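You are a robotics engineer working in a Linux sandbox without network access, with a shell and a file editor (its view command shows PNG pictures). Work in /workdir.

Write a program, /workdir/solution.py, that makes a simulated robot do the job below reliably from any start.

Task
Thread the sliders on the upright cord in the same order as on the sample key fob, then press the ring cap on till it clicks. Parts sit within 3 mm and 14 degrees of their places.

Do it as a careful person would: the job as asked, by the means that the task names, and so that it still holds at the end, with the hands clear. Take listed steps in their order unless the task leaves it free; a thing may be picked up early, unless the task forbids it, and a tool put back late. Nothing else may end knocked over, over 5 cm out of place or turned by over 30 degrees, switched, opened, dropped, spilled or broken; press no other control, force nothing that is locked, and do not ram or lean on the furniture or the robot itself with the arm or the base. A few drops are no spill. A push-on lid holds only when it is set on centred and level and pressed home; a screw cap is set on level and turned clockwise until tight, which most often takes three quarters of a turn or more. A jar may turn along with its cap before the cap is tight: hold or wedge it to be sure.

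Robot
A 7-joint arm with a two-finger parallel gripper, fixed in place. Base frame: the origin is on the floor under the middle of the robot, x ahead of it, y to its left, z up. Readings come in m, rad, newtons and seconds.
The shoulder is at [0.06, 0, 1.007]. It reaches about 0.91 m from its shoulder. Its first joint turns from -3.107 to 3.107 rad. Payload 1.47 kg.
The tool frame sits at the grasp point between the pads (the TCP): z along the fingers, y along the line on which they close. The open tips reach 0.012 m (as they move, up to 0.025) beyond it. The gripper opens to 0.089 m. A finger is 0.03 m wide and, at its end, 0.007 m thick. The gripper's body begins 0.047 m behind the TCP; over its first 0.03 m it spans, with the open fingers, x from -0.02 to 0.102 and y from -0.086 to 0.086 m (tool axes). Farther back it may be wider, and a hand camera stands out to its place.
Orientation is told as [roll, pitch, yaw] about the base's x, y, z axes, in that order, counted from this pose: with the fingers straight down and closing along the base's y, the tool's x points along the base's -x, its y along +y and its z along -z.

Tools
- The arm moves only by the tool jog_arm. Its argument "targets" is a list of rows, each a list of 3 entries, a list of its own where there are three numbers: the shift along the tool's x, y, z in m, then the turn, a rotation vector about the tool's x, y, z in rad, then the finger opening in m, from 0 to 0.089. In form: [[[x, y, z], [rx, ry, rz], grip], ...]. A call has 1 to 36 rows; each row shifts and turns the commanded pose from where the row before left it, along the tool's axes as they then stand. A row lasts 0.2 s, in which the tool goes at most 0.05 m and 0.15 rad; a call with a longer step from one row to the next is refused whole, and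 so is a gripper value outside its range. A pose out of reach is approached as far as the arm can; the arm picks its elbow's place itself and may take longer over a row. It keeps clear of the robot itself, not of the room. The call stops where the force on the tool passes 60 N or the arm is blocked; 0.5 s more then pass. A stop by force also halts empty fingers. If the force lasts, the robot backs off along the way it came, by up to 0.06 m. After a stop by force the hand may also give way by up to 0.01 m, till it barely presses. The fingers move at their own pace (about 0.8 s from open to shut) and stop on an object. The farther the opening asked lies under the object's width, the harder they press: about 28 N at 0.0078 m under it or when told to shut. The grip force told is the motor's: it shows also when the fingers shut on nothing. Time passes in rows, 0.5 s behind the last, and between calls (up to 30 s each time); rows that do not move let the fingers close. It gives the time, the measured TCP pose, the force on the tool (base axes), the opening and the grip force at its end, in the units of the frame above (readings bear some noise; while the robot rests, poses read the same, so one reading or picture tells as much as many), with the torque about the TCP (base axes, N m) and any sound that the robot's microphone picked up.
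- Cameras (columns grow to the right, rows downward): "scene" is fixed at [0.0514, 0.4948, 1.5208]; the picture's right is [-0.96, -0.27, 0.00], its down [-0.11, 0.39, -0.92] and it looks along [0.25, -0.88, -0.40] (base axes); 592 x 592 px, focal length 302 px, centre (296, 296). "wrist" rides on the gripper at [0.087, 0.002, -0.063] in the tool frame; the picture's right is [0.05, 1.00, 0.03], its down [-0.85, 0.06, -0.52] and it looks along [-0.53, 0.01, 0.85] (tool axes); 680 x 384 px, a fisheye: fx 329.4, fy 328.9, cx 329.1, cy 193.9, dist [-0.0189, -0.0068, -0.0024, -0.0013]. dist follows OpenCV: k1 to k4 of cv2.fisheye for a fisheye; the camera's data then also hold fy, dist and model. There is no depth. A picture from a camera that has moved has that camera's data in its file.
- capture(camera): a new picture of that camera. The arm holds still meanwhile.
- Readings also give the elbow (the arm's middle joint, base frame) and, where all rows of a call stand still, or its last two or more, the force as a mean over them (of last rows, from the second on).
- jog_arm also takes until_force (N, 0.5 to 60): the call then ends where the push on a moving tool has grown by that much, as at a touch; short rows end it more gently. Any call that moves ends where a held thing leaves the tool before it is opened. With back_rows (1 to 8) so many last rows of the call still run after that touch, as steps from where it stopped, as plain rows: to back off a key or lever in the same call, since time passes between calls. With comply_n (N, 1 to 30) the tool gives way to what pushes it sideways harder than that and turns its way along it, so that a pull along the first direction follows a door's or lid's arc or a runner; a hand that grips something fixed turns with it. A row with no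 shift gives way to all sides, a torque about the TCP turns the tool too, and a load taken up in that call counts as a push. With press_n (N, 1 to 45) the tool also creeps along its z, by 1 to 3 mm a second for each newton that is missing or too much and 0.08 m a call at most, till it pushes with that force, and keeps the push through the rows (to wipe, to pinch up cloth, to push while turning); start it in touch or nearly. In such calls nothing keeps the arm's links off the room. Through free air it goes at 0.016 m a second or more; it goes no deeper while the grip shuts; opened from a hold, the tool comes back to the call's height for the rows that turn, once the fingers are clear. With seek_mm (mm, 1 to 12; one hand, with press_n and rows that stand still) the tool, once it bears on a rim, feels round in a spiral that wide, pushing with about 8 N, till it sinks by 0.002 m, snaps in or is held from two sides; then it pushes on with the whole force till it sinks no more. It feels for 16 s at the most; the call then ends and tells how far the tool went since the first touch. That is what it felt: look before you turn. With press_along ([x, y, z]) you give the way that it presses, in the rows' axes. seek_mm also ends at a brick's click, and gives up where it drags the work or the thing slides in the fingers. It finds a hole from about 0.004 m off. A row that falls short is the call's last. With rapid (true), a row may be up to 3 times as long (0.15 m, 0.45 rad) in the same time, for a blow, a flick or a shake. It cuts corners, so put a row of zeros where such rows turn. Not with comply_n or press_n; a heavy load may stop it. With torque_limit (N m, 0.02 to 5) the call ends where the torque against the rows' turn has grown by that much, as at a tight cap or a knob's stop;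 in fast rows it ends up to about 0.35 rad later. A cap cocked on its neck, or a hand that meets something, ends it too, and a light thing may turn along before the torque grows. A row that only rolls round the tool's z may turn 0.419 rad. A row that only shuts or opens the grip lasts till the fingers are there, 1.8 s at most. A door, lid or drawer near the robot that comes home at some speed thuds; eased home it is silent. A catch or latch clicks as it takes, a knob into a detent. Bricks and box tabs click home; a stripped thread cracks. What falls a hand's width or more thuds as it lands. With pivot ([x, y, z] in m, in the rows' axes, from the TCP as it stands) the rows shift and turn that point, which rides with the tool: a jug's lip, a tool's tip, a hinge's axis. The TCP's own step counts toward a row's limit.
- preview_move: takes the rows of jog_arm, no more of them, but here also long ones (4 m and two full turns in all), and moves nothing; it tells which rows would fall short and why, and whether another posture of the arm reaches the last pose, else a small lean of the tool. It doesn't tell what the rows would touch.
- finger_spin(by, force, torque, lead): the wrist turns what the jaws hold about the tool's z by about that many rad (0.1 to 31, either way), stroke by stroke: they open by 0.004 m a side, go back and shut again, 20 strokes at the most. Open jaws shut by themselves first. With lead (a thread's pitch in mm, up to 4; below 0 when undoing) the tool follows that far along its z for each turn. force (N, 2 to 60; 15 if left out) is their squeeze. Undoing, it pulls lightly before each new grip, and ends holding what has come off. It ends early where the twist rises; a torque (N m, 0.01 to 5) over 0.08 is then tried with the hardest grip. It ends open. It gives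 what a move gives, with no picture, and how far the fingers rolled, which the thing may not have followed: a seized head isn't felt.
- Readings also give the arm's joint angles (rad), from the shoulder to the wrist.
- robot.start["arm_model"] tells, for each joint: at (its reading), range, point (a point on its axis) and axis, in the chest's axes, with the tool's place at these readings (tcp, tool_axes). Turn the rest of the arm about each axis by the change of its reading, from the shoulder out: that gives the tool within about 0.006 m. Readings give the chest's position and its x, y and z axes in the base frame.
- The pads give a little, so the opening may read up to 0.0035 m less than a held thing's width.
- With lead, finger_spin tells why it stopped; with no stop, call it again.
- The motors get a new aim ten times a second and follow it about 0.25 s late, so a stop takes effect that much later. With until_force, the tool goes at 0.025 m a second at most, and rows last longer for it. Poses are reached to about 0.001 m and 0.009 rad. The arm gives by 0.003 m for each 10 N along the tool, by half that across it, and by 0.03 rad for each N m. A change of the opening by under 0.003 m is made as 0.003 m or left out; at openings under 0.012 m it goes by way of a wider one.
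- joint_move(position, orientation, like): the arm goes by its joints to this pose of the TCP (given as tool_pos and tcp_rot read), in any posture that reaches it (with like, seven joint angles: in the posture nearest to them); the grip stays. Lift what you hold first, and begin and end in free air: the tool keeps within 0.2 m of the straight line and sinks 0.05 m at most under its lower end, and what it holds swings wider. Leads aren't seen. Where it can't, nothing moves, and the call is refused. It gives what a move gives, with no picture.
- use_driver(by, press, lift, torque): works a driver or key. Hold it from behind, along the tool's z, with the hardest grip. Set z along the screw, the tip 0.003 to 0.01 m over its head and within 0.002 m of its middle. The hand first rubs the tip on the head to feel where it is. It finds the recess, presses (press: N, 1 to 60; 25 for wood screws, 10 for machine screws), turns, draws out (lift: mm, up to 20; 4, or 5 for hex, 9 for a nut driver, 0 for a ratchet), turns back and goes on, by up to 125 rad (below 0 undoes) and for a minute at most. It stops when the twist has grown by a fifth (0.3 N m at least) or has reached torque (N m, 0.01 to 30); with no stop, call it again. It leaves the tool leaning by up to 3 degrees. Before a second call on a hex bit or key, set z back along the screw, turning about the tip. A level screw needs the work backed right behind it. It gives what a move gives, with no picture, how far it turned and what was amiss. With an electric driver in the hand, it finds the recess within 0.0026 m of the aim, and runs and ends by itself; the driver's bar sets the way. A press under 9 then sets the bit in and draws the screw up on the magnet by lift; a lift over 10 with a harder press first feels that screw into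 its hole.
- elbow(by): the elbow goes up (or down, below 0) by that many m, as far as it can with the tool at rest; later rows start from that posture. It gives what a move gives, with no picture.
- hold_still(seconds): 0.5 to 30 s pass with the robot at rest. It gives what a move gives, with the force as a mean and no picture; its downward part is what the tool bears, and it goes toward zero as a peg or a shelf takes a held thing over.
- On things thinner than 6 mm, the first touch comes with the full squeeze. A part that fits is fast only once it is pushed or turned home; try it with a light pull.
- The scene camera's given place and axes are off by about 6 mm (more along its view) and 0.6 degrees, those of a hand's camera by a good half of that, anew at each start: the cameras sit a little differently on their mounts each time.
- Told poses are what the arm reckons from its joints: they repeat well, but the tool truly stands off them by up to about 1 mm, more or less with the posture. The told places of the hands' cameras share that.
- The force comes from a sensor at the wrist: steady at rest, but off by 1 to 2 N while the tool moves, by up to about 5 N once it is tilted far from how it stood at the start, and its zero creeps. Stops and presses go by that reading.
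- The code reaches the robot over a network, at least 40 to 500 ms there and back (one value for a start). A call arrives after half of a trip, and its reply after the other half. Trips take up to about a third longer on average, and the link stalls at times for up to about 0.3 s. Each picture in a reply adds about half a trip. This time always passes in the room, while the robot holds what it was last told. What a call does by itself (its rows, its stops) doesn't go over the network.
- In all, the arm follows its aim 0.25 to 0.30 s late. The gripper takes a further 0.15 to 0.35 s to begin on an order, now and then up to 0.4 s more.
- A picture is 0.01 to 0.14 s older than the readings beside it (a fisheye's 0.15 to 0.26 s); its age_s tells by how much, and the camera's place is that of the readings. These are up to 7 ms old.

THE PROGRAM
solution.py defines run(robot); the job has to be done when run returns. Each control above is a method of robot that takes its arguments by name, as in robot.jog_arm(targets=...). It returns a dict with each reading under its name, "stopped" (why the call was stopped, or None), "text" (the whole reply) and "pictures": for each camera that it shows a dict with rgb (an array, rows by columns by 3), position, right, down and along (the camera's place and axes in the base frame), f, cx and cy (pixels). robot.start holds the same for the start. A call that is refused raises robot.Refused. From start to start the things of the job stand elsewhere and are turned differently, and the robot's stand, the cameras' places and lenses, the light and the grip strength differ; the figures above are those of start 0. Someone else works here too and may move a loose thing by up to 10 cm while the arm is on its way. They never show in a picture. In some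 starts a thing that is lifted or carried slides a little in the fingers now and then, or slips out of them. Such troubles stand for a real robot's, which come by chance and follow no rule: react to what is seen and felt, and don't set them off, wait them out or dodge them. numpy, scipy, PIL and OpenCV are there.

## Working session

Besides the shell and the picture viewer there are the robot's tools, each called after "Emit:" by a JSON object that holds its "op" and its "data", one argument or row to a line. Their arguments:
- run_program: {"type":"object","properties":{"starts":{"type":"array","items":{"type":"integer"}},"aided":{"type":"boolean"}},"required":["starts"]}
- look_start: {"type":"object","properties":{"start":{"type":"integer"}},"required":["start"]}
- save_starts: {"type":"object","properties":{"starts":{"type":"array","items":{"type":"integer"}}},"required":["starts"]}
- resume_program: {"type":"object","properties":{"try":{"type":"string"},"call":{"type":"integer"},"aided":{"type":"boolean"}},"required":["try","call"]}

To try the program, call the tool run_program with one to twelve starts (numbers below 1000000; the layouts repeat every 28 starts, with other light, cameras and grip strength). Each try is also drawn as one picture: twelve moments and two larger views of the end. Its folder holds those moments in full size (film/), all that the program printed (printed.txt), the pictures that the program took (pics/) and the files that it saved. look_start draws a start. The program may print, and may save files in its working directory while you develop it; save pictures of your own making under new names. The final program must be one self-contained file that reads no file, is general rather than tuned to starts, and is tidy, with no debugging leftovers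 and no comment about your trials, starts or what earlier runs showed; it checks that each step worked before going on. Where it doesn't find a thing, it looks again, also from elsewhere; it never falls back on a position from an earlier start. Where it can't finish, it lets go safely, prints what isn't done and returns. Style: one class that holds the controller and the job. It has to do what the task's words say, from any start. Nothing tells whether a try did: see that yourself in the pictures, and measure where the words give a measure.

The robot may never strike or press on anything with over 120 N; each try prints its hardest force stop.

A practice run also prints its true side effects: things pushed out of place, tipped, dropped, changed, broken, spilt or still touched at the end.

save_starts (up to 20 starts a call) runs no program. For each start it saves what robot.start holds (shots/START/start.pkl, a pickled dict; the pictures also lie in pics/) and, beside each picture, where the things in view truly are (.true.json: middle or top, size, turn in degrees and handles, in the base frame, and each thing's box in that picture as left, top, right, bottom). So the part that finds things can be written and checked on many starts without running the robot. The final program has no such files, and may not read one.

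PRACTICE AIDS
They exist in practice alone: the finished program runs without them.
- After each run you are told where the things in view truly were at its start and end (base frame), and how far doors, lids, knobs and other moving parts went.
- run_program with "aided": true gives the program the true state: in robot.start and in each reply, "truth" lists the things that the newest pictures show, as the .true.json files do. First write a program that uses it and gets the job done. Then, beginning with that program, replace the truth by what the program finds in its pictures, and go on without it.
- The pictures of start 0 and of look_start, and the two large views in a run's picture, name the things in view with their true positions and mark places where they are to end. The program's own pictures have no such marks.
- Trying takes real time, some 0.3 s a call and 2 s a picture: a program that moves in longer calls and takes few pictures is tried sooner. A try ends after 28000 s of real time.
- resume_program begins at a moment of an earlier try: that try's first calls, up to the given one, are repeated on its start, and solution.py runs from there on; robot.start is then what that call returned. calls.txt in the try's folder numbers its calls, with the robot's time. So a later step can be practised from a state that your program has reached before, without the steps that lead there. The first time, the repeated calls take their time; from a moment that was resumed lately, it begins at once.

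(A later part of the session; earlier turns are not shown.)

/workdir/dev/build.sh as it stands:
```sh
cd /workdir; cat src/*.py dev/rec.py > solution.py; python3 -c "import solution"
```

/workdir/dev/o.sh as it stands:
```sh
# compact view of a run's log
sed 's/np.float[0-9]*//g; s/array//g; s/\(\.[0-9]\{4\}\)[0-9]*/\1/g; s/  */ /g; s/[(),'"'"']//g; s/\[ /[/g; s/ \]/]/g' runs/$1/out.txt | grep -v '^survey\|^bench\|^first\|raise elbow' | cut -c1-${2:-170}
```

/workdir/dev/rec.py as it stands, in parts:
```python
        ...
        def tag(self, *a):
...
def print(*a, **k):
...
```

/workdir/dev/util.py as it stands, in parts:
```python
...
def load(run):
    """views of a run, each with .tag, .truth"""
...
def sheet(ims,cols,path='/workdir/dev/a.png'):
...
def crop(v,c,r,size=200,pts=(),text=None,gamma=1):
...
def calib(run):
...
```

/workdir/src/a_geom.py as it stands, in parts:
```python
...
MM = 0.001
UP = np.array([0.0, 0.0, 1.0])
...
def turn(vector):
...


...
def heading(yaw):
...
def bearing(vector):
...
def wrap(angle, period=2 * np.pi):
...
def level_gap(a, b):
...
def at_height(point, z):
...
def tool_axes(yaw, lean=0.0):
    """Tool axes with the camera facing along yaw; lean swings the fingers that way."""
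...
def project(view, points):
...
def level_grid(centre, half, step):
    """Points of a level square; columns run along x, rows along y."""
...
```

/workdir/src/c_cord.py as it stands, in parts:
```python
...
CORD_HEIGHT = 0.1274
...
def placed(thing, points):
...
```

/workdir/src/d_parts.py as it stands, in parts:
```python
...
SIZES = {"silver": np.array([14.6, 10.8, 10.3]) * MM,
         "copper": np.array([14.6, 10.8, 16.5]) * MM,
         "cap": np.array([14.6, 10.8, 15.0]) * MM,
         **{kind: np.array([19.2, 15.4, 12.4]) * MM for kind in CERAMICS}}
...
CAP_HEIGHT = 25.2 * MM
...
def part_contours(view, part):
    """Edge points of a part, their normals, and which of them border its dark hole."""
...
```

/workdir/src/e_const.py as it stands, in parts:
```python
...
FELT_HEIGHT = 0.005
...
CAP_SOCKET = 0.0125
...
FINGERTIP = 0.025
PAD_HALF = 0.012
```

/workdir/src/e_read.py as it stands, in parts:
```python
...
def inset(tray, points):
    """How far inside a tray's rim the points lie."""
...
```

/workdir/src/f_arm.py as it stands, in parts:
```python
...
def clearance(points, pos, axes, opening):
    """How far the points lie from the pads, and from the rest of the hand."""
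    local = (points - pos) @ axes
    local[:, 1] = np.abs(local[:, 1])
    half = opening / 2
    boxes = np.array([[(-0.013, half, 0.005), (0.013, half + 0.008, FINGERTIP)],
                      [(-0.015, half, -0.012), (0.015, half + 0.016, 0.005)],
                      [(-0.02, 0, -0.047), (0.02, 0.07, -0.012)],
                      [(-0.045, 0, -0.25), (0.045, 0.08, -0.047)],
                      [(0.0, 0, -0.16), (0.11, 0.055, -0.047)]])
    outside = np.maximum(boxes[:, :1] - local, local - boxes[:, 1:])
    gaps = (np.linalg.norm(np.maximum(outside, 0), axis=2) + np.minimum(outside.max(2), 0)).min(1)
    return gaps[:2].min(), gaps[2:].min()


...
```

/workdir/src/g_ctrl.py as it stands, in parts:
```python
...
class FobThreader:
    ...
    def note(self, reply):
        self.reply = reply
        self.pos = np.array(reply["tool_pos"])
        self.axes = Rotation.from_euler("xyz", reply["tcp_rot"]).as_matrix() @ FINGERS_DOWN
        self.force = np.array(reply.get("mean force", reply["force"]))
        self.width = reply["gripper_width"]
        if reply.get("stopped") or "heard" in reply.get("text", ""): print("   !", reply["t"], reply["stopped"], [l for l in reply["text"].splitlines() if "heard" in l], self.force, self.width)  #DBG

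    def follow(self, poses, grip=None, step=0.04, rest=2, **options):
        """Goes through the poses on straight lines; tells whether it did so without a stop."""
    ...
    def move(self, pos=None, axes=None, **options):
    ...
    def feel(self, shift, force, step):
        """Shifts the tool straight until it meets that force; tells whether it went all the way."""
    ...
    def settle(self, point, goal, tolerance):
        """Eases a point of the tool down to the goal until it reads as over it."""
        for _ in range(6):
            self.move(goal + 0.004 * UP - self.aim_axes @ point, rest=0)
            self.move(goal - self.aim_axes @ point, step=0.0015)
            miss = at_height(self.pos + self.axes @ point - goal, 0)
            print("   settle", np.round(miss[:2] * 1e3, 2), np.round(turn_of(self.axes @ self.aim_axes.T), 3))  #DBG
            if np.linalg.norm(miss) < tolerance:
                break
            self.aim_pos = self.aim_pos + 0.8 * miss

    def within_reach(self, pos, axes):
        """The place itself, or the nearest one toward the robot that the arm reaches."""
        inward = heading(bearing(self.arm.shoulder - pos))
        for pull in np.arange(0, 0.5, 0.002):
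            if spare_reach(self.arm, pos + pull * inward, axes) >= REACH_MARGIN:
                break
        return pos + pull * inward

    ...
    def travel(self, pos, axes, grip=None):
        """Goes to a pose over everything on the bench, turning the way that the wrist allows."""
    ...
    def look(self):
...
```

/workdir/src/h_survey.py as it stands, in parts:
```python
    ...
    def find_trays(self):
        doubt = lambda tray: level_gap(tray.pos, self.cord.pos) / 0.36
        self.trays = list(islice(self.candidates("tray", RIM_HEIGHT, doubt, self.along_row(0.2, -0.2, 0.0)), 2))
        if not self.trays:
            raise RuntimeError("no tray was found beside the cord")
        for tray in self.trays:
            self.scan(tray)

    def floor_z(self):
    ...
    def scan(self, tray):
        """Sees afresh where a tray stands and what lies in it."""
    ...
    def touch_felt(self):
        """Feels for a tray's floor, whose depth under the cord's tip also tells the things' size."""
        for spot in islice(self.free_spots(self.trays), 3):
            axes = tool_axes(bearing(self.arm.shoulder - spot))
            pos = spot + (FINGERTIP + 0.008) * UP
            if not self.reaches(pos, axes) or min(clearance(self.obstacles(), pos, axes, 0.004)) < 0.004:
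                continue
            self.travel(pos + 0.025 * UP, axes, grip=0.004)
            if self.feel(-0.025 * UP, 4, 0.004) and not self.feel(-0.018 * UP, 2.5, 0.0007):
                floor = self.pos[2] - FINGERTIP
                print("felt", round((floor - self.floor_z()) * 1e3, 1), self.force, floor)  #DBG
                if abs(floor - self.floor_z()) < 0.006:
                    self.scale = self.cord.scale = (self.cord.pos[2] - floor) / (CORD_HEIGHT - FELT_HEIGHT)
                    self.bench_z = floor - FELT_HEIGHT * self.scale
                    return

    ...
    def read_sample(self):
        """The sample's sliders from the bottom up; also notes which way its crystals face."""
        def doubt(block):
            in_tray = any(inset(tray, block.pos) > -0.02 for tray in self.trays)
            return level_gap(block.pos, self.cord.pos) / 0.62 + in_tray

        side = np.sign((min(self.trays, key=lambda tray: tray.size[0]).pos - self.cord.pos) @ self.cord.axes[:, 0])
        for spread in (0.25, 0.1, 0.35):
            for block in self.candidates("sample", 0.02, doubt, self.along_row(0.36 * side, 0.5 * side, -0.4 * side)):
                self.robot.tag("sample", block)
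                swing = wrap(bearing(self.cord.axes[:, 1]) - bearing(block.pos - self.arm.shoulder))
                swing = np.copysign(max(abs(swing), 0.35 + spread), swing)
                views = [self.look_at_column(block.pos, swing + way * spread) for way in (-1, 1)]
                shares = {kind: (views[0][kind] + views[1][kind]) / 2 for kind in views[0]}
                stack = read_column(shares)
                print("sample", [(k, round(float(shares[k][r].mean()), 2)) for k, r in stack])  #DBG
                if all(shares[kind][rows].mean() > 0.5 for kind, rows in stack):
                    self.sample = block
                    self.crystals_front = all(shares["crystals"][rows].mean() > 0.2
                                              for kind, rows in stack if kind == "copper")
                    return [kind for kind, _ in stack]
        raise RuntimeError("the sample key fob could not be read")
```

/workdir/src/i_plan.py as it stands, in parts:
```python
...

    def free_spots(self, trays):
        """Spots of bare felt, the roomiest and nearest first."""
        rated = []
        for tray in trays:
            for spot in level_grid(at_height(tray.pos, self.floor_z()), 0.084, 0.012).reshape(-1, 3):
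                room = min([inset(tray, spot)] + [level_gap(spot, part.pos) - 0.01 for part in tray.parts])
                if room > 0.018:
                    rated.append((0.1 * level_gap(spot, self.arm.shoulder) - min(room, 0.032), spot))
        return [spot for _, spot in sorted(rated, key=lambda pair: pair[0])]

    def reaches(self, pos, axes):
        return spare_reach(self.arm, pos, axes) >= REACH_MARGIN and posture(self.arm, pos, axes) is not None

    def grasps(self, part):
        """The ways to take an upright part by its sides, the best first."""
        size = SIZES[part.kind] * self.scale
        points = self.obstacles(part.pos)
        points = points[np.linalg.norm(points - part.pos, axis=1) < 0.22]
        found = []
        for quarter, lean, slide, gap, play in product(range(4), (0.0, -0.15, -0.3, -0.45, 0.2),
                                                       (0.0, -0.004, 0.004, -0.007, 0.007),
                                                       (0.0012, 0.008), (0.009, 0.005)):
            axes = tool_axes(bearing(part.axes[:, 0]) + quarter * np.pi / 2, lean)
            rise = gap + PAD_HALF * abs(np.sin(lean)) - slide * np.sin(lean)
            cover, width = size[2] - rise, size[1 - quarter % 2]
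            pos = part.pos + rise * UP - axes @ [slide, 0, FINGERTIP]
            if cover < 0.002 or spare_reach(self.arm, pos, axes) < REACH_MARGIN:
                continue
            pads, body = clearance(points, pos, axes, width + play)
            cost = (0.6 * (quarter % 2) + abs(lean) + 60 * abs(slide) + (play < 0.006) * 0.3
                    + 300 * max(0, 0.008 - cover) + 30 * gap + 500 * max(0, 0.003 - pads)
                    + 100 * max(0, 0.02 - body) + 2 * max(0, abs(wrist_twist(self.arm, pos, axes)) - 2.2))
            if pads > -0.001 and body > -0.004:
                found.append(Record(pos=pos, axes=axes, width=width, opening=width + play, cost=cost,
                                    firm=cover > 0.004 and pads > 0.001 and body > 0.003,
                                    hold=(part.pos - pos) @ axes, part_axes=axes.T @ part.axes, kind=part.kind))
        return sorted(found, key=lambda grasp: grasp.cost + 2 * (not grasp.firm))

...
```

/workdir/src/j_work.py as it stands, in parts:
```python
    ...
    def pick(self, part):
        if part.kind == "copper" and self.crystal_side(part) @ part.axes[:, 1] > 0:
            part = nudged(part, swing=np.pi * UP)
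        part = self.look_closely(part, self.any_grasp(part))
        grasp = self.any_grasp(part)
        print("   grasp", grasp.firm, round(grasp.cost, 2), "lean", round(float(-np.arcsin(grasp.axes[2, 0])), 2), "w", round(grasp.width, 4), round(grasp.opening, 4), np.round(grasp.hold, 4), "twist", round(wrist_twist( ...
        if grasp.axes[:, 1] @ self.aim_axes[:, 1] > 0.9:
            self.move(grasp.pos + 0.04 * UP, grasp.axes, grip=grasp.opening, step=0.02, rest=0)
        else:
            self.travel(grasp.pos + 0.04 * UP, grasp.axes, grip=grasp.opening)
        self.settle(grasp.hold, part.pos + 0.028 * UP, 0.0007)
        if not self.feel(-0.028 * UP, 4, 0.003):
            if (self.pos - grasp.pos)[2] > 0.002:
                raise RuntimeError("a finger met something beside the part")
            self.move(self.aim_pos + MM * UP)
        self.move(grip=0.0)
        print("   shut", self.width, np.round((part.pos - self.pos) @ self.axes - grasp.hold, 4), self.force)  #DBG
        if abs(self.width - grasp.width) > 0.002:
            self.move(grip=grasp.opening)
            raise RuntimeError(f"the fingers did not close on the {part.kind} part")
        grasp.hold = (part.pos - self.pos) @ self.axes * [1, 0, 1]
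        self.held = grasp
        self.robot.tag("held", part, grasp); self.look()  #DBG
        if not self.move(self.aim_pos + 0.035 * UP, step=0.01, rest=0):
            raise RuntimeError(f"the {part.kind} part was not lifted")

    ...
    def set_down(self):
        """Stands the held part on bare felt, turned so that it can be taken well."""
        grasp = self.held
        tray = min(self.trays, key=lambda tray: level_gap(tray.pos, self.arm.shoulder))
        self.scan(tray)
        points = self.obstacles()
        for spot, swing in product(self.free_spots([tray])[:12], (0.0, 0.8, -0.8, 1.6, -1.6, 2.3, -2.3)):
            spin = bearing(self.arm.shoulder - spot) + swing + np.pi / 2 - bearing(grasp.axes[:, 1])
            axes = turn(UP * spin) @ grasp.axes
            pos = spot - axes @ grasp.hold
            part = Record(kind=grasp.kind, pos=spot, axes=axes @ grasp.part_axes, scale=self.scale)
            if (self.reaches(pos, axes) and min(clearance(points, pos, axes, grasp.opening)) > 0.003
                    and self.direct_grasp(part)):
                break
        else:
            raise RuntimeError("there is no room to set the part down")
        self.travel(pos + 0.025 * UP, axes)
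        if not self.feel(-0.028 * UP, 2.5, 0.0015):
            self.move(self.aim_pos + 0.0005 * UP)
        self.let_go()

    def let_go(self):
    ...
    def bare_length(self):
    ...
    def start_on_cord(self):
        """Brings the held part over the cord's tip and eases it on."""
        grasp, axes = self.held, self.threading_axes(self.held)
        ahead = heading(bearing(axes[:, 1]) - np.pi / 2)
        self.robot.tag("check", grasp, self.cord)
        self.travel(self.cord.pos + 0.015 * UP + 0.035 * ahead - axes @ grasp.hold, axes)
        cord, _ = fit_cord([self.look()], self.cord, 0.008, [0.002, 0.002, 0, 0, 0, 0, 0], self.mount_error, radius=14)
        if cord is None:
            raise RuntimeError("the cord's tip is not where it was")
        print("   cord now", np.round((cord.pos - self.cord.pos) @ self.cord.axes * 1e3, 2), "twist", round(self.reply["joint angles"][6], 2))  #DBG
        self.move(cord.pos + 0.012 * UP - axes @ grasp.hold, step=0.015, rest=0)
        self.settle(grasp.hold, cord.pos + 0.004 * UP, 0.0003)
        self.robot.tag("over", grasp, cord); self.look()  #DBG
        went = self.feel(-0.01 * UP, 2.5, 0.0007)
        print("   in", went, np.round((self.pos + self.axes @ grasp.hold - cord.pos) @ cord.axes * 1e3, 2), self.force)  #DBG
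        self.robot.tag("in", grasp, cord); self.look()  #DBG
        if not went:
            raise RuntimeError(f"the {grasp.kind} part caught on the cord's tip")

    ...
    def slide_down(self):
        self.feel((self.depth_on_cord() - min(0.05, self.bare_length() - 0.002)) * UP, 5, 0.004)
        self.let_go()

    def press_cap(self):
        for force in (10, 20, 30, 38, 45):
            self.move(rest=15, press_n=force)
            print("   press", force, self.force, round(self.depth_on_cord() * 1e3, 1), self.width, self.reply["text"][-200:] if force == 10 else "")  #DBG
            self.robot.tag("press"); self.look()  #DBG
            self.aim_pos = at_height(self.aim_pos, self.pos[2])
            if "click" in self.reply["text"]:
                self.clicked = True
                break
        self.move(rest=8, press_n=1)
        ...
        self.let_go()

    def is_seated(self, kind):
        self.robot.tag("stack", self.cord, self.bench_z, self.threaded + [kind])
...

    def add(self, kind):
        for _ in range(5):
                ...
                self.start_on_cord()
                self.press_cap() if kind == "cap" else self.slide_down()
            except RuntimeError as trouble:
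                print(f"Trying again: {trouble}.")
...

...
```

```bash
cd /workdir && cat > dev/calls.py <<'E'
exec(open('/workdir/dev/util.py').read())
log=pickle.load(open('runs/'+sys.argv[1]+'/log.pkl','rb')); a,b=int(sys.argv[2]),int(sys.argv[3]); n=0
for name,kw,r in log[1:]:
    if name=='tag':
        if a<=n<b: print('--',kw[0])
        continue
    n+=1
    if a<=n<=b and not isinstance(r,str):
        print(n,name[:3],len(kw.get('targets',[])),kw.get('until_force',''),r.get('tool_pos',''),r.get('mean force',r.get('force','')),r.get('gripper_width',''),(r.get('stopped') or '')[:60],[(t['centre'],t['yaw']) for t in r.get('truth') or [] if any(x in t['name'] for x in sys.argv[4:])])
E
python3 dev/calls.py 012_start112 254 261 'bead tray'; python3 dev/calls.py 012_start123 144 151 'bead tray' 'white cer'; sh dev/o.sh 012_start123 | grep -A8 'ADD white' | grep 'grasp\|shut';  sh dev/o.sh 012_start123 | grep 'shut'; python3 dev/calls.py 012_start112 343 353 | grep jog;
```

```text
254 jog 6  [0.6004, -0.0804, 0.8791] [-0.11, 0.07, 0.12] 0.0228  [([0.633, -0.071, 0.808], -98.0)]
255 cap 0      [([0.633, -0.071, 0.808], -98.0)]
256 jog 3  [0.6432, -0.1064, 0.8742] [0.1, 0.2, 0.5] 0.0228  [([0.633, -0.071, 0.808], -98.0)]
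257 jog 1  [0.6431, -0.1064, 0.8655] [-0.2, 0.1, 0.2] 0.0228  [([0.633, -0.071, 0.808], -98.0)]
258 jog 5  [0.6436, -0.1067, 0.8617] [-0.21, -0.04, 0.45] 0.0228  [([0.633, -0.071, 0.808], -98.0)]
259 jog 10 4 [0.6437, -0.1066, 0.8341] [0.3, 0.0, 0.9] 0.0228  [([0.633, -0.071, 0.808], -98.0)]
260 jog 3  [0.6435, -0.107, 0.8341] [-0.3, 0.01, 2.45] 0.0145  [([0.635, -0.069, 0.808], -98.0)]
-- held
261 cap 0      [([0.635, -0.069, 0.808], -98.0)]
144 jog 3  [0.5639, -0.1569, 0.8798] [-0.1, 0.3, 0.6] 0.0292  [([0.57, -0.158, 0.82], -102.0), ([0.539, -0.111, 0.814], -99.0)]
145 jog 1  [0.564, -0.1573, 0.8721] [-0.1, 0.0, 0.6] 0.0292  [([0.57, -0.158, 0.82], -102.0), ([0.539, -0.111, 0.814], -99.0)]
146 jog 5  [0.5641, -0.1571, 0.8681] [0.32, 0.09, 0.56] 0.0292  [([0.57, -0.158, 0.82], -102.0), ([0.539, -0.111, 0.814], -99.0)]
147 jog 1  [0.5636, -0.1574, 0.8725] [-0.2, 0.2, 0.2] 0.0292  [([0.57, -0.158, 0.82], -102.0), ([0.539, -0.111, 0.814], -99.0)]
148 jog 5  [0.5634, -0.1574, 0.8686] [0.22, 0.15, 0.36] 0.0292  [([0.57, -0.158, 0.82], -102.0), ([0.539, -0.111, 0.814], -99.0)]
149 jog 10 4 [0.5637, -0.1576, 0.842] [-0.9, 0.5, 3.9] 0.0297  [([0.571, -0.158, 0.82], -102.0), ([0.539, -0.112, 0.814], -99.0)]
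150 jog 3  [0.5645, -0.1572, 0.8424] [0.03, 0.42, 3.8] 0.0205  [([0.571, -0.158, 0.82], -102.0), ([0.539, -0.115, 0.814], -99.0)]
-- held
151 cap 0      [([0.571, -0.158, 0.82], -102.0), ([0.539, -0.115, 0.814], -99.0)]
 grasp True 0.94 lean -0.3 w 0.0202 0.0292 [-0.0014 0. 0.0295] twist -0.1
 shut 0.0205 [-0.001 0.0005 -0.0002] [0.03 0.42 3.8]
 shut 0.0111 [0. -0.0001 -0.0005] [0.12 0.03 0.62]
 shut 0.0159 [-0.0002 -0.0008 0.0006] [0.29 0. 0.72]
 shut 0.0205 [-0.001 0.0005 -0.0002] [0.03 0.42 3.8]
 shut 0.0111 [-0.0011 -0.0007 0.0003] [-0.09 -0.08 2.79]
 shut 0.0159 [-0.0006 0.0001 -0.0003] [0.48 -0.05 0.52]
 shut 0.0159 [-0.0002 0.0001 -0.0002] [0.44 0. 1.1]
 shut 0.0111 [-0.0002 0.0005 -0.0004] [0.51 0.34 0.72]
 shut 0.0111 [-0.0001 0.0008 -0.] [0.89 0.04 2.11]
343 jog 15 2.5 [0.6614, -0.2503, 0.9412] [-0.5, 0.3, 0.0] 0.0099  []
345 jog 16  [0.6629, -0.2513, 0.9372] [-0.81, 0.54, 8.6] 0.0099  []
347 jog 16  [0.6646, -0.252, 0.936] [-1.01, 0.42, 18.62] 0.0099  []
349 jog 16  [0.6669, -0.252, 0.9296] [-1.22, 1.0, 27.42] 0.0099  []
351 jog 16  [0.6685, -0.2531, 0.9286] [-2.34, 1.72, 37.01] 0.0099  []
353 jog 16  [0.667, -0.2535, 0.923] [-3.1, 1.36, 43.74] 0.0099 stopped in row 16: the force on the tool passed its limit at []
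```

```bash
cd /workdir && cat > solution.py <<'E'
def run(robot):
    Z=[0,0,0]
    def show(r):
        T=robot.capture(camera='wrist')['truth']
        print(r['tool_pos'][2],r['force'],r['ft_torque'][2],r['gripper_width'],[(t['yaw']) for t in T if ('silver gro' in t['name'] and t['centre'][2]>.82) or 'upright' in t['name']],r['stopped'])
    show(robot.jog_arm(targets=[[[0,0,.0039],Z,0]]*16,until_force=5))
    for i in range(6):
        show(robot.jog_arm(targets=[[Z,[0,0,.035],0]]*2))
E
```

```text
(no output)
```

Emit:
{"op": "resume_program", "data": {
  "try": "012_start112",
  "call": 101,
  "aided": true
}}

```text
start 112: the program ran to its end; ended at 189 s after 14 calls; force stops 0; side effects: fob slider6 is still touched; picture: runs/013_start112/film.png
truly, at the start (base frame, m): silver grooved slider middle [0.593, -0.027, 0.811], turned -21.0 degrees; teal ceramic slider middle [0.604, -0.38, 0.812], turned 110.0 degrees; white ceramic slider middle [0.587, -0.055, 0.812], turned -174.0 degrees; copper crystal slider middle [0.608, -0.346, 0.814], turned 125.0 degrees; red ceramic slider middle [0.64, -0.025, 0.812], turned -124.0 degrees; teal ceramic slider middle [0.65, -0.111, 0.812], turned 146.0 degrees; silver grooved slider middle [0.602, -0.429, 0.811], turned -52.0 degrees; ring cap middle [0.564, -0.379, 0.818], turned -89.0 degrees
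truly, at the end (base frame, m): silver grooved slider middle [0.593, -0.027, 0.811], turned -21.0 degrees; teal ceramic slider middle [0.604, -0.38, 0.812], turned 110.0 degrees; white ceramic slider middle [0.587, -0.055, 0.812], turned -174.0 degrees; copper crystal slider middle [0.608, -0.346, 0.814], turned 125.0 degrees; teal ceramic slider middle [0.65, -0.112, 0.812], turned 146.0 degrees; silver grooved slider middle [0.661, -0.252, 0.857], turned -116.0 degrees; ring cap middle [0.564, -0.379, 0.818], turned -89.0 degrees; upright leather cord middle [0.661, -0.252, 0.865], turned -101.0 degrees; glue bottle middle [0.765, -0.154, 0.84], turned -47.0 degrees; blue ceramic slider middle [0.599, -0.117, 0.812], turned -98.0 degrees; findings tray middle [0.6, -0.383, 0.807], turned -125.0 degrees; bead tray middle [0.632, -0.072, 0.808], turned -98.0 degrees; polishing cloth middle [0.84, -0.287, 0.803], its own corners [[0.77, -0.228, 0.803], [0.784, -0.351, 0.803], [0.906, -0.344, 0.803], [0.893, -0.221, 0.803]], 100% lying open; leather bangle middle [0.878, -0.427, 0.809], turned -70.0 degrees; leather bangle middle [0.835, -0.52, 0.809], turned -31.0 degrees; sample key fob middle [0.694, -0.602, 0.867], turned -119.0 degrees
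truly, parts that move: kitchen scale tare button slides from 0 (shut) to 2 (open) mm: -0 at the start, -0 to -0 on the way, -0 at the end; turntable switch slides from 0 (shut) to 24 (open) mm: 0 at the start, 0 to 0 on the way, 0 at the end
0.8788 [-0.1, -0.3, 0.0] 0.0 0.0099 [-92.0, -91.0] None
0.8791 [-0.2, -0.3, 0.0] 0.0 0.0099 [-96.0, -91.0] None
0.8788 [-0.2, 0.1, 0.1] 0.0 0.0099 [-100.0, -91.0] None
0.8785 [-0.2, -0.1, 0.0] 0.0 0.0099 [-104.0, -91.0] None
0.8795 [-0.2, 0.0, 0.0] 0.0 0.0099 [-108.0, -94.0] None
0.8791 [-0.4, 0.0, -0.2] 0.0 0.0099 [-112.0, -99.0] None
0.879 [-0.1, -0.2, -0.3] 0.04 0.0099 [-116.0, -101.0] None
```

```bash
cd /workdir && cat > dev/ed.py <<'E'
def ed(f,*pairs):
    p='/workdir/src/'+f; s=open(p).read()
    for a,b in zip(pairs[::2],pairs[1::2]):
        if isinstance(a,tuple):
            i=s.index(a[0]); j=s.index(a[1],i+1) if a[1] else len(s); s=s[:i]+b+s[j:]
        else:
            assert s.count(a)>=1,(f,a); s=s.replace(a,b)
    open(p,'w').write(s)
E
python3 - <<'E'
exec(open('/workdir/dev/ed.py').read())
ed('e_const.py','PAD_HALF = 0.012','PAD_HALF = 0.015')
ed('f_arm.py','(-0.013, half, 0.005), (0.013,','(-PAD_HALF, half, 0.005), (PAD_HALF,','(-0.015, half, -0.012), (0.015,','(-PAD_HALF, half, -0.012), (PAD_HALF,')
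ed('i_plan.py','(0.0, -0.004, 0.004, -0.007, 0.007)','(0.0, -0.005, 0.005, -0.009, 0.009)','(0.0012, 0.008)','(0.0013, 0.008)')
ed('h_survey.py','''self.scale = self.cord.scale = (self.cord.pos[2] - floor) / (CORD_HEIGHT - FELT_HEIGHT)''','''by_touch = (self.cord.pos[2] - floor) / (CORD_HEIGHT - FELT_HEIGHT)
                    self.scale = self.cord.scale = (self.scale + by_touch) / 2''',
'''        for tray in self.trays:
            self.scan(tray)''','''        self.trays.sort(key=lambda tray: -tray.size[0])
        for tray in self.trays:
            self.scan(tray)''','self.free_spots(self.trays), 3','self.free_spots(self.trays[0]), 3',
'(min(self.trays, key=lambda tray: tray.size[0]).pos','(self.trays[-1].pos')
ed('i_plan.py',('    def free_spots','    def reaches'),'''    def free_spots(self, tray):
        """Spots of bare felt, the roomiest and nearest first."""
        rated = []
        for spot in level_grid(at_height(tray.pos, self.floor_z()), 0.084, 0.012).reshape(-1, 3):
            room = min([inset(tray, spot)] + [level_gap(spot, part.pos) - 0.01 for part in tray.parts])
            if room > 0.018:
                rated.append((0.1 * level_gap(spot, self.arm.shoulder) - min(room, 0.032), spot))
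        return [spot for _, spot in sorted(rated, key=lambda pair: pair[0])]

''')
ed('g_ctrl.py',('        for _ in range(6):\n            self.move(goal','    def within_reach'),'''        for attempt in range(9):
            run_up = 0.004 * UP + 0.002 * heading(2.0 * attempt) * (attempt > 1)
            self.move(goal + run_up - self.aim_axes @ point, rest=0)
            self.follow([(goal + rise * UP - self.aim_axes @ point, self.aim_axes) for rise in (0.003, 0)], step=0.0015)
            miss = at_height(self.pos + self.axes @ point - goal, 0)
            print("   settle", np.round(miss[:2] * 1e3, 2))  #DBG
            if np.linalg.norm(miss) < tolerance * (1 + attempt / 12):
                break
            self.aim_pos = self.aim_pos + miss * (1.0 if np.linalg.norm(miss) > MM else 0.5)

''','''        self.width = reply["gripper_width"]
''','''        self.width = reply["gripper_width"]
        self.heard = " ".join(line for line in reply.get("text", "").splitlines() if line.startswith("heard"))
''')
ed('j_work.py','self.free_spots([tray])','self.free_spots(tray)','0.004 * UP, 0.0003)','0.004 * UP, 0.00036)','0.028 * UP, 0.0007)','0.028 * UP, 0.0008)',
('        if not self.feel(-0.028 * UP, 4, 0.003):','        self.move(grip=0.0)'),'''        resting = self.force[2]
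        if not self.feel(-0.028 * UP, 4, 0.003) or self.force[2] > resting + 1.5:
            if (self.pos - grasp.pos)[2] > 0.002:
                raise RuntimeError("a finger met something beside the part")
            self.move(self.aim_pos + 0.0012 * UP)
''','min(0.05, self.bare_length() - 0.002)','min(self.held.hold[2] + 0.041, self.bare_length() - MM)',
('    def press_cap','    def is_seated'),'''    def push_down(self, force, stroke):
        """Pushes in small steps, keeping the tool from straying, up to that force or a click."""
        line, resting, start = self.pos, self.force[2], self.aim_pos
        for _ in range(int(stroke / 0.0015)):
            self.move(self.aim_pos - 0.0015 * UP + 0.7 * at_height(line - self.pos, 0), step=0.001)
            print("   push", self.force, np.round((self.pos - line) * 1e3, 1), self.heard)  #DBG
            self.clicked |= "snap" in self.heard or "click" in self.heard
            if self.clicked or self.force[2] - resting > force or self.reply["stopped"]:
                break
        self.move(at_height(start, self.pos[2] + MM), step=0.003)

    def press_cap(self):
        """Presses on the cap's ring with the shut fingertips."""
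        top = self.cord.pos + (CAP_HEIGHT - CAP_SOCKET) * self.scale * UP
        for lean in (0.0, -0.1, -0.2, -0.3):
            axes = tool_axes(bearing(-self.cord.axes[:, 1]), lean)
            if self.reaches(top + 0.02 * UP - FINGERTIP * axes[:, 2], axes):
                break
        self.travel(top + 0.025 * UP - FINGERTIP * axes[:, 2], axes, grip=0.0)
        self.settle(FINGERTIP * UP, top + 0.012 * UP, 0.0007)
        self.feel(-0.015 * UP, 3, 0.001)
        print("   touch ring", (self.pos + FINGERTIP * self.axes[:, 2] - top)[2])  #DBG
        self.push_down(48, 0.045)
        self.robot.tag("press"); self.look()  #DBG

''','''                self.press_cap() if kind == "cap" else self.slide_down()
''','''                if kind == "cap":
                    self.push_down(5, 0.012)
                    self.let_go()
                    if not self.clicked:
                        self.press_cap()
                else:
                    self.slide_down()
''')
E
sh dev/build.sh
```

```text
(no output)
```

Emit:
{"op": "run_program", "data": {
  "starts": [112,120,127,125,118],
  "aided": true
}}

```text
start 112: the program ran to its end; ended at 286 s after 140 calls; force stops 0; side effects: none; picture: runs/014_start112/film.png
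truly, at the start (base frame, m): silver grooved slider middle [0.593, -0.027, 0.811], turned -21.0 degrees; teal ceramic slider middle [0.604, -0.38, 0.812], turned 110.0 degrees; white ceramic slider middle [0.587, -0.055, 0.812], turned -174.0 degrees; copper crystal slider middle [0.608, -0.346, 0.814], turned 125.0 degrees; red ceramic slider middle [0.64, -0.025, 0.812], turned -124.0 degrees; teal ceramic slider middle [0.65, -0.111, 0.812], turned 146.0 degrees; silver grooved slider middle [0.602, -0.429, 0.811], turned -52.0 degrees; ring cap middle [0.564, -0.379, 0.818], turned -89.0 degrees
truly, at the end (base frame, m): silver grooved slider middle [0.593, -0.027, 0.811], turned -21.0 degrees; teal ceramic slider middle [0.604, -0.38, 0.812], turned 110.0 degrees; white ceramic slider middle [0.59, -0.055, 0.812], turned -174.0 degrees; copper crystal slider middle [0.608, -0.346, 0.814], turned 125.0 degrees; red ceramic slider middle [0.64, -0.025, 0.812], turned -124.0 degrees; teal ceramic slider middle [0.65, -0.111, 0.812], turned 146.0 degrees; silver grooved slider middle [0.602, -0.429, 0.811], turned -52.0 degrees; ring cap middle [0.564, -0.379, 0.818], turned -89.0 degrees; upright leather cord middle [0.661, -0.252, 0.865], turned -91.0 degrees; findings tray middle [0.6, -0.383, 0.807], turned -125.0 degrees; blue ceramic slider middle [0.599, -0.117, 0.812], turned -98.0 degrees; glue cap middle [0.765, -0.154, 0.866], turned -47.0 degrees; glue bottle middle [0.765, -0.154, 0.84], turned -47.0 degrees; bead tray middle [0.632, -0.071, 0.808], turned -98.0 degrees; polishing cloth middle [0.84, -0.287, 0.803], its own corners [[0.77, -0.228, 0.803], [0.784, -0.351, 0.803], [0.906, -0.344, 0.803], [0.893, -0.221, 0.803]], 100% lying open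; silver ribbed magnetic clasp half middle [0.796, -0.077, 0.807], turned -124.0 degrees
truly, parts that move: kitchen scale tare button slides from 0 (shut) to 2 (open) mm: -0 at the start, -0 to -0 on the way, -0 at the end; turntable switch slides from 0 (shut) to 24 (open) mm: 0 at the start, 0 to 0 on the way, 0 at the end
Threader(robot).job()
    ~~~~~~~~~~~~~~~~~~~~~~^^
  File "solution.py", line 1328, in job
    self.add(kind)
    ~~~~~~~~^^^^^^
  File "solution.py", line 1318, in add
    raise RuntimeError(f"the {kind} part could not be put on the cord")
RuntimeError: the silver part could not be put on the cord

start 120: the program ran to its end; ended at 996 s after 478 calls; force stops 0; side effects: none; picture: runs/014_start120/film.png
truly, at the start (base frame, m): silver grooved slider middle [0.678, -0.185, 0.8], turned 95.0 degrees; teal ceramic slider middle [0.741, -0.165, 0.801], turned 124.0 degrees; white ceramic slider middle [0.697, 0.193, 0.801], turned -21.0 degrees; copper crystal slider middle [0.653, 0.177, 0.803], turned 87.0 degrees; red ceramic slider middle [0.714, 0.101, 0.801], turned -140.0 degrees; teal ceramic slider middle [0.671, 0.141, 0.801], turned 122.0 degrees
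truly, at the end (base frame, m): silver grooved slider middle [0.758, -0.058, 0.82], turned 94.0 degrees; teal ceramic slider middle [0.758, -0.058, 0.878], turned 95.0 degrees; white ceramic slider middle [0.758, -0.057, 0.841], turned 95.0 degrees; copper crystal slider middle [0.758, -0.058, 0.854], turned -86.0 degrees; red ceramic slider middle [0.758, -0.058, 0.867], turned -85.0 degrees; teal ceramic slider middle [0.757, -0.057, 0.83], turned 94.0 degrees; silver grooved slider middle [0.758, -0.057, 0.888], turned 94.0 degrees; ring cap middle [0.758, -0.057, 0.906], turned -86.0 degrees; upright leather cord middle [0.758, -0.057, 0.852], turned -85.0 degrees; blue ceramic slider middle [0.676, 0.079, 0.801], turned -77.0 degrees; glue cap middle [0.858, 0.082, 0.853], turned -49.0 degrees; glue bottle middle [0.858, 0.082, 0.828], turned -49.0 degrees; bead tray middle [0.692, 0.13, 0.797], turned -77.0 degrees; findings tray middle [0.71, -0.2, 0.797], turned -102.0 degrees; polishing cloth middle [0.939, -0.075, 0.792], its own corners [[0.864, -0.024, 0.792], [0.889, -0.145, 0.793], [1.01, -0.126, 0.792], [0.986, -0.005, 0.792]], 100% lying open; bronze ribbed magnetic clasp half middle [0.888, 0.119, 0.796], turned -105.0 degrees
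truly, parts that move: turntable switch slides from 0 (shut) to 24 (open) mm: 0 at the start, 0 to 0 on the way, 0 at the end

start 127: the program ran to its end; ended at 624 s after 379 calls; force stops 0; side effects: none; picture: runs/014_start127/film.png
truly, at the start (base frame, m): silver grooved slider middle [0.659, 0.033, 0.818], turned -110.0 degrees; teal ceramic slider middle [0.668, -0.304, 0.819], turned -160.0 degrees; white ceramic slider middle [0.692, 0.072, 0.819], turned -100.0 degrees; copper crystal slider middle [0.689, -0.329, 0.821], turned 83.0 degrees; red ceramic slider middle [0.645, 0.0, 0.819], turned 41.0 degrees; teal ceramic slider middle [0.665, -0.042, 0.819], turned -166.0 degrees; silver grooved slider middle [0.624, -0.338, 0.818], turned -80.0 degrees; ring cap middle [0.616, -0.292, 0.825], turned -128.0 degrees; bead tray middle [0.664, 0.007, 0.814], turned -96.0 degrees; blue ceramic slider middle [0.633, -0.038, 0.819], turned -96.0 degrees
truly, at the end (base frame, m): silver grooved slider middle [0.703, -0.182, 0.838], turned -89.0 degrees; teal ceramic slider middle [0.703, -0.181, 0.896], turned 90.0 degrees; white ceramic slider middle [0.702, -0.181, 0.859], turned -87.0 degrees; copper crystal slider middle [0.703, -0.182, 0.872], turned -90.0 degrees; red ceramic slider middle [0.703, -0.181, 0.885], turned -90.0 degrees; teal ceramic slider middle [0.702, -0.181, 0.848], turned 93.0 degrees; silver grooved slider middle [0.702, -0.181, 0.906], turned -90.0 degrees; ring cap middle [0.703, -0.182, 0.924], turned -91.0 degrees; upright leather cord middle [0.703, -0.182, 0.87], turned -90.0 degrees; glue cap middle [0.842, -0.123, 0.871], turned -48.0 degrees; blue ceramic slider middle [0.632, -0.04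, 0.819], turned -96.0 degrees; glue bottle middle [0.842, -0.123, 0.845], turned -48.0 degrees; bead tray middle [0.662, 0.006, 0.814], turned -96.0 degrees; findings tray middle [0.665, -0.316, 0.815], turned -95.0 degrees; bronze ribbed magnetic clasp half middle [0.848, -0.018, 0.814], turned -111.0 degrees; polishing cloth middle [0.881, -0.216, 0.81], its own corners [[0.812, -0.158, 0.81], [0.825, -0.281, 0.81], [0.948, -0.274, 0.81], [0.934, -0.151, 0.81]], 100% lying open
truly, parts that move: turntable switch slides from 0 (shut) to 24 (open) mm: 0 at the start, 0 to 0 on the way, 0 at the end; turntable plate turns from 0 (shut) to 360 (open) degrees: 0 at the start, 0 to 0 on the way, 0 at the end

start 125: the program ran to its end; ended at 614 s after 380 calls; force stops 0; side effects: none; picture: runs/014_start125/film.png
truly, at the start (base frame, m): silver grooved slider middle [0.555, 0.027, 0.815], turned -69.0 degrees; teal ceramic slider middle [0.622, -0.066, 0.816], turned -47.0 degrees; white ceramic slider middle [0.542, -0.06, 0.816], turned -14.0 degrees; copper crystal slider middle [0.557, -0.359, 0.818], turned -45.0 degrees; red ceramic slider middle [0.583, -0.001, 0.816], turned -95.0 degrees; teal ceramic slider middle [0.645, -0.376, 0.816], turned -173.0 degrees; silver grooved slider middle [0.541, -0.397, 0.815], turned -93.0 degrees; ring cap middle [0.615, -0.447, 0.822], turned 109.0 degrees; blue ceramic slider middle [0.557, -0.09, 0.816], turned -93.0 degrees; upright leather cord middle [0.64, -0.263, 0.871], turned -94.0 degrees
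truly, at the end (base frame, m): silver grooved slider middle [0.641, -0.262, 0.836], turned -94.0 degrees; teal ceramic slider middle [0.64, -0.263, 0.847], turned -96.0 degrees; white ceramic slider middle [0.64, -0.263, 0.859], turned -94.0 degrees; copper crystal slider middle [0.641, -0.263, 0.872], turned -94.0 degrees; red ceramic slider middle [0.641, -0.263, 0.886], turned -92.0 degrees; teal ceramic slider middle [0.641, -0.262, 0.898], turned 88.0 degrees; silver grooved slider middle [0.641, -0.263, 0.909], turned -93.0 degrees; ring cap middle [0.641, -0.263, 0.928], turned 85.0 degrees; upright leather cord middle [0.641, -0.263, 0.871], turned -94.0 degrees; glue cap middle [0.776, -0.163, 0.872], turned -81.0 degrees; glue bottle middle [0.776, -0.163, 0.844], turned -81.0 degrees; findings tray middle [0.591, -0.406, 0.811], turned -111.0 degrees; bead tray middle [0.585, -0.044, 0.811], turned -93.0 degrees; bronze ribbed magnetic clasp half middle [0.793, -0.108, 0.812], turned -114.0 degrees; polishing cloth middle [0.817, -0.306, 0.806], its own corners [[0.75, -0.244, 0.806], [0.758, -0.367, 0.807], [0.881, -0.366, 0.806], [0.873, -0.243, 0.806]], 100% lying open; bronze plain magnetic clasp half middle [0.798, -0.097, 0.811], turned -119.0 degrees
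truly, parts that move: turntable plate turns from 0 (shut) to 360 (open) degrees: 0 at the start, 0 to 0 on the way, 0 at the end

start 118: the program ran to its end; ended at 343 s after 191 calls; force stops 0; side effects: none; picture: runs/014_start118/film.png
truly, at the start (base frame, m): silver grooved slider middle [0.332, 0.393, 0.808], turned 93.0 degrees; teal ceramic slider middle [0.446, 0.386, 0.809], turned 151.0 degrees; white ceramic slider middle [0.706, 0.208, 0.809], turned -39.0 degrees; copper crystal slider middle [0.681, 0.195, 0.811], turned 45.0 degrees; red ceramic slider middle [0.353, 0.455, 0.809], turned 43.0 degrees; teal ceramic slider middle [0.367, 0.371, 0.809], turned 118.0 degrees; ring cap middle [0.735, 0.193, 0.815], turned -70.0 degrees; blue ceramic slider middle [0.419, 0.359, 0.809], turned -27.0 degrees; bead tray middle [0.383, 0.404, 0.804], turned -27.0 degrees; upright leather cord middle [0.572, 0.321, 0.863], turned -43.0 degrees
truly, at the end (base frame, m): silver grooved slider middle [0.572, 0.322, 0.829], turned -52.0 degrees; teal ceramic slider middle [0.571, 0.321, 0.84], turned 140.0 degrees; white ceramic slider middle [0.706, 0.209, 0.809], turned -39.0 degrees; copper crystal slider middle [0.68, 0.196, 0.811], turned 44.0 degrees; red ceramic slider middle [0.353, 0.455, 0.809], turned 43.0 degrees; teal ceramic slider middle [0.367, 0.371, 0.809], turned 118.0 degrees; silver grooved slider middle [0.693, 0.162, 0.808], turned -100.0 degrees; ring cap middle [0.735, 0.193, 0.815], turned -70.0 degrees; upright leather cord middle [0.571, 0.321, 0.863], turned -43.0 degrees; blue ceramic slider middle [0.419, 0.359, 0.809], turned -27.0 degrees; findings tray middle [0.701, 0.181, 0.804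], turned -57.0 degrees; bead tray middle [0.383, 0.404, 0.804], turned -27.0 degrees; glue cap middle [0.641, 0.509, 0.864], turned 9.0 degrees; polishing cloth middle [0.717, 0.43, 0.799], its own corners [[0.627, 0.418, 0.799], [0.727, 0.346, 0.8], [0.804, 0.441, 0.799], [0.704, 0.514, 0.799]], 100% lying open; glue bottle middle [0.641, 0.509, 0.837], turned 9.0 degrees; bronze ribbed magnetic clasp half middle [0.548, 0.539, 0.804], turned -63.0 degrees
truly, parts that move: turntable switch slides from 0 (shut) to 25 (open) mm: 0 at the start, 0 to 0 on the way, 0 at the end; turntable plate turns from 0 (shut) to 360 (open) degrees: 0 at the start, 0 to 0 on the way, 0 at the end
bThreader(robot).job()
    ~~~~~~~~~~~~~~~~~~~~~~^^
  File "solution.py", line 1328, in job
    self.add(kind)
    ~~~~~~~~^^^^^^
  File "solution.py", line 1318, in add
    raise RuntimeError(f"the {kind} part could not be put on the cord")
RuntimeError: the white part could not be put on the cord
```

```bash
cd /workdir && cat > dev/sum.sh <<'E'
for r in runs/$1*; do b=$(basename $r); echo "== $b settles $(grep -c settle $r/out.txt) $(grep -h '^felt' $r/out.txt | cut -c1-9)"; sh dev/o.sh $b 400 | grep 'Trying\|heard\|refused\|^ !\|Not done\|Done\|Error' | grep -v 'changed by as much.*\[\] ' | cut -c1-150 | uniq -c; done
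E
sh dev/sum.sh 014; sh dev/o.sh 014_start112 | grep -A7 'ADD silver' | head -8;  sh dev/o.sh 014_start118 | grep -A7 'ADD white' | head -8; sh dev/o.sh 014_start125 | grep 'push\|touch' | tail -n 22 | awk 'NR%2'; sh dev/o.sh 014_start120 | grep 'ADD\|grasp' | cut -c1-36 | tr '\n' ' '
```

```text
== 014_start112 settles 5 felt 5.0 
      5 Trying again: a finger met something beside the part.
      1  raise RuntimeErrorf"the {kind} part could not be put on the cord"
      1 RuntimeError: the silver part could not be put on the cord
== 014_start118 settles 13 felt 0.6 
      5 Trying again: a finger met something beside the part.
      1  raise RuntimeErrorf"the {kind} part could not be put on the cord"
      1 RuntimeError: the white part could not be put on the cord
== 014_start120 settles 50 felt 4.5 
      2 Trying again: the silver part caught on the cords tip.
      1 Trying again: the fingers did not close on the silver part.
      1 Trying again: the white part caught on the cords tip.
      1  ! 984.0 None [heard: snap] [0.61 -0.37 9.82] 0.0
      1  push [0.61 -0.37 9.82] [0.4 -0.1 -1.6] heard: snap
== 014_start125 settles 39 felt -1.1
      1  ! 604.2 None [heard: snap] [-6.000e-02 -1.000e-02 2.142e+01] 0.0
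      1  push [-6.000e-02 -1.000e-02 2.142e+01] [0.5 -0.3 -2.3] heard: snap
== 014_start127 settles 29 felt -1.5
      1 Trying again: the fingers did not close on the copper part.
      1  ! 613.1 None [heard: snap] [0.33 -0.08 29.26] 0.0
      1  push [0.33 -0.08 29.26] [0.3 0.1 -2.8] heard: snap
ADD silver 121.7
scan 0.0002 [white 0.58 red 0.44 blue 0.41 teal 0.49 silver 0.63]
 close 0.16 silver 0.68 teal 0.0 [-0.1 0.4 0.] 2
 grasp True 0.64 lean -0.0 w 0.0103 0.0153 [-0.005 0. 0.0263] twist 0.33
 settle [-0.16 0.05]
 ! 146.2 stopped in row 10: the force on the tool changed by as much as was asked; the commanded pose now lies on the rows line as far along as the tool got [] [0. 0. 0.4
Trying again: a finger met something beside the part.
 seated silver 0.0 1.0 0.0
ADD white 196.5
scan 0.0003 [white 0.63 cap 0.39 silver 0.54 copper 0.38]
 close 0.16 white 0.61 silver 0.25 [0.4 -0.1 0.] 0
 grasp True 1.05 lean -0.15 w 0.0146 0.0196 [-0.0005 -0. 0.0285] twist 1.04
 settle [-0.6 -0.18]
 ! 218.6 stopped in row 10: the force on the tool changed by as much as was asked; the commanded pose now lies on the rows line as far along as the tool got [] [-0.1 -0.4
Trying again: a finger met something beside the part.
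 seated white 0.0 1.0 0.0
 push [-0.2 -0.29 -0.41] [0.2 -0.1 -1.] 
 push [0. -0.1 -0.29] [0.3 -0.1 -3.5] 
 push [0.06 0.13 3.4] [0.1 0. -4.6] 
 touch ring 0.0008
 push [-0.24 0.11 4.22] [0.5 -0.2 -0.4] 
 push [-0.19 -0.02 6.93] [-0.4 -0.2 -0.5] 
 push [-0.24 -0.17 10.44] [0.4 0.2 -0.9] 
 push [-0.18 -0.14 13.53] [0.6 -0.5 -1.1] 
 push [-0.04 -0.18 16.04] [-0.1 0.2 -1.2] 
 push [-0.2 -0.15 18.92] [0.3 0.2 -1.2] 
 push [-6.000e-02 -1.000e-02 2.142e+01] [0.5 -0.3 -2.3] heard: snap
ADD silver 121.3  grasp True 1.55 lean -0.15 w 0.0128 ADD silver 199.0  grasp True 2.24 lean -0.15 w 0.0128 ADD silver 279.2  grasp True 1.55 lean -0.15 w 0.0128 ADD silver 321.4  grasp True 1.55 lean -0.15 w 0.0128 ADD teal 383.6  grasp True 1.0 lean -0.15 w 0.0168  ADD white 468.1  grasp True 1.22 lean -0.15 w 0.0168 ADD white 557.3  grasp True 1.0 lean -0.15 w 0.0168  ADD copper 618.0  grasp True 0.79 lean -0.45 w 0.0095 ADD red 697.4  grasp True 1.0 lean -0.15 w 0.0168  ADD teal 768.7  grasp True 1.42 lean -0.15 w 0.0168 ADD silver 832.9  grasp True 2.21 lean -0.3 w 0.0128  ADD cap 888.2  grasp True 0.95 lean -0.45 w 0.0095 
```

```bash
cd /workdir && sh dev/o.sh 014_start120 | grep -v settle | grep -B4 'Trying' | grep 'shut\| in \|cord now' | cut -c1-80; sh dev/o.sh 014_start127 | grep -v settle | grep -B3 'Trying' | cut -c1-100; cat > dev/hand.py <<'E'
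# in-hand pictures with the expected outline, and true offsets
exec(open('/workdir/dev/util.py').read())
V,c,m=calib('runs/'+sys.argv[1]); ims=[]; pick=[int(a) for a in sys.argv[2:]]; n=-1
for v in V:
    if v.tag[0] not in('held','check','over','in') or v.width>.025 or v.width<.004: continue
    if v.tag[0]=='held' and (not ims or last!='held'): n+=1
    if v.tag[0]=='held' and n<0: n=0
    if 'last' in dir() and last==v.tag[0]: continue
    last=v.tag[0]
    if pick and n not in pick: ims=ims or []; continue
    g=v.tag[2] if last=='held' else v.tag[1]
    h=Record(kind=g.kind,pos=v.tool_pos+v.tool_axes@g.hold,axes=v.tool_axes@g.part_axes,scale=c.scale); mid=placed(h,UP*(CAP_HEIGHT if g.kind=='cap' else SIZES[g.kind][2])/2)
    T=[t for t in v.truth or [] if g.kind in t['name']]; txt=''
    if T:
        t=min(T,key=lambda t:np.linalg.norm(t['centre']-mid)); F=turn(UP*(bearing(v.tool_axes[:,1])-np.pi/2))
        txt=' %.0f %.0f %.0f h%.0f y%.0f'%(*((t['centre']-mid)@F*1e3),np.ptp(t['foot_top_z'])*1e3,wrap(t['yaw']-np.degrees(bearing(h.axes[:,0])),180))
    ims.append(crop(v,project(v,placed(h,UP*.005)),48,150,[project(v,placed(h,part_contours(v,h)[0]))[::2]],'%d%s'%(n,last[0])+txt))
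sheet(ims,8)
E
rm -f dev/a.png; python3 dev/hand.py 014_start120
```

```text
 shut 0.0132 [-0.0001 -0.0005 -0.0003] [0.05 0.09 0.34]
 cord now [0.23 0.59 -0.] twist -0.18
 ! 169.1 stopped in row 5: the force on the tool changed by as much as was asked
 in False [-0.34 0.5 4.42] [0.2 0.1 1.]
 shut 0.0132 [-0.0007 -0.0001 -0.0002] [0.33 -0.3 -0.09]
 cord now [0.09 0.8 -0.] twist -0.16
 ! 249.5 stopped in row 6: the force on the tool changed by as much as was asked
 in False [-0.25 0.21 5.34] [0.1 0.1 1.]
 shut 0.0 [-0.0002 0.0001 -0.0003] [0.16 -0.01 0.37]
 shut 0.0176 [-0.0011 0.0004 0.0005] [0.12 -1.03 0.19]
 cord now [0.19 1.08 -0.] twist -0.2
 ! 527.8 stopped in row 5: the force on the tool changed by as much as was asked
 in False [-0.17 0.52 4.34] [-0.3 -0.2 1.]
 close 0.16 copper 0.5 silver 0.02 [-0.8 -0. 0.] -3
 grasp True 0.98 lean -0.15 w 0.0097 0.0187 [-0.0054 -0. 0.0278] twist 1.26
 shut 0.0 [-0. 0. -0.0003] [-0.2 0.14 0.29]
Trying again: the fingers did not close on the copper part.
```

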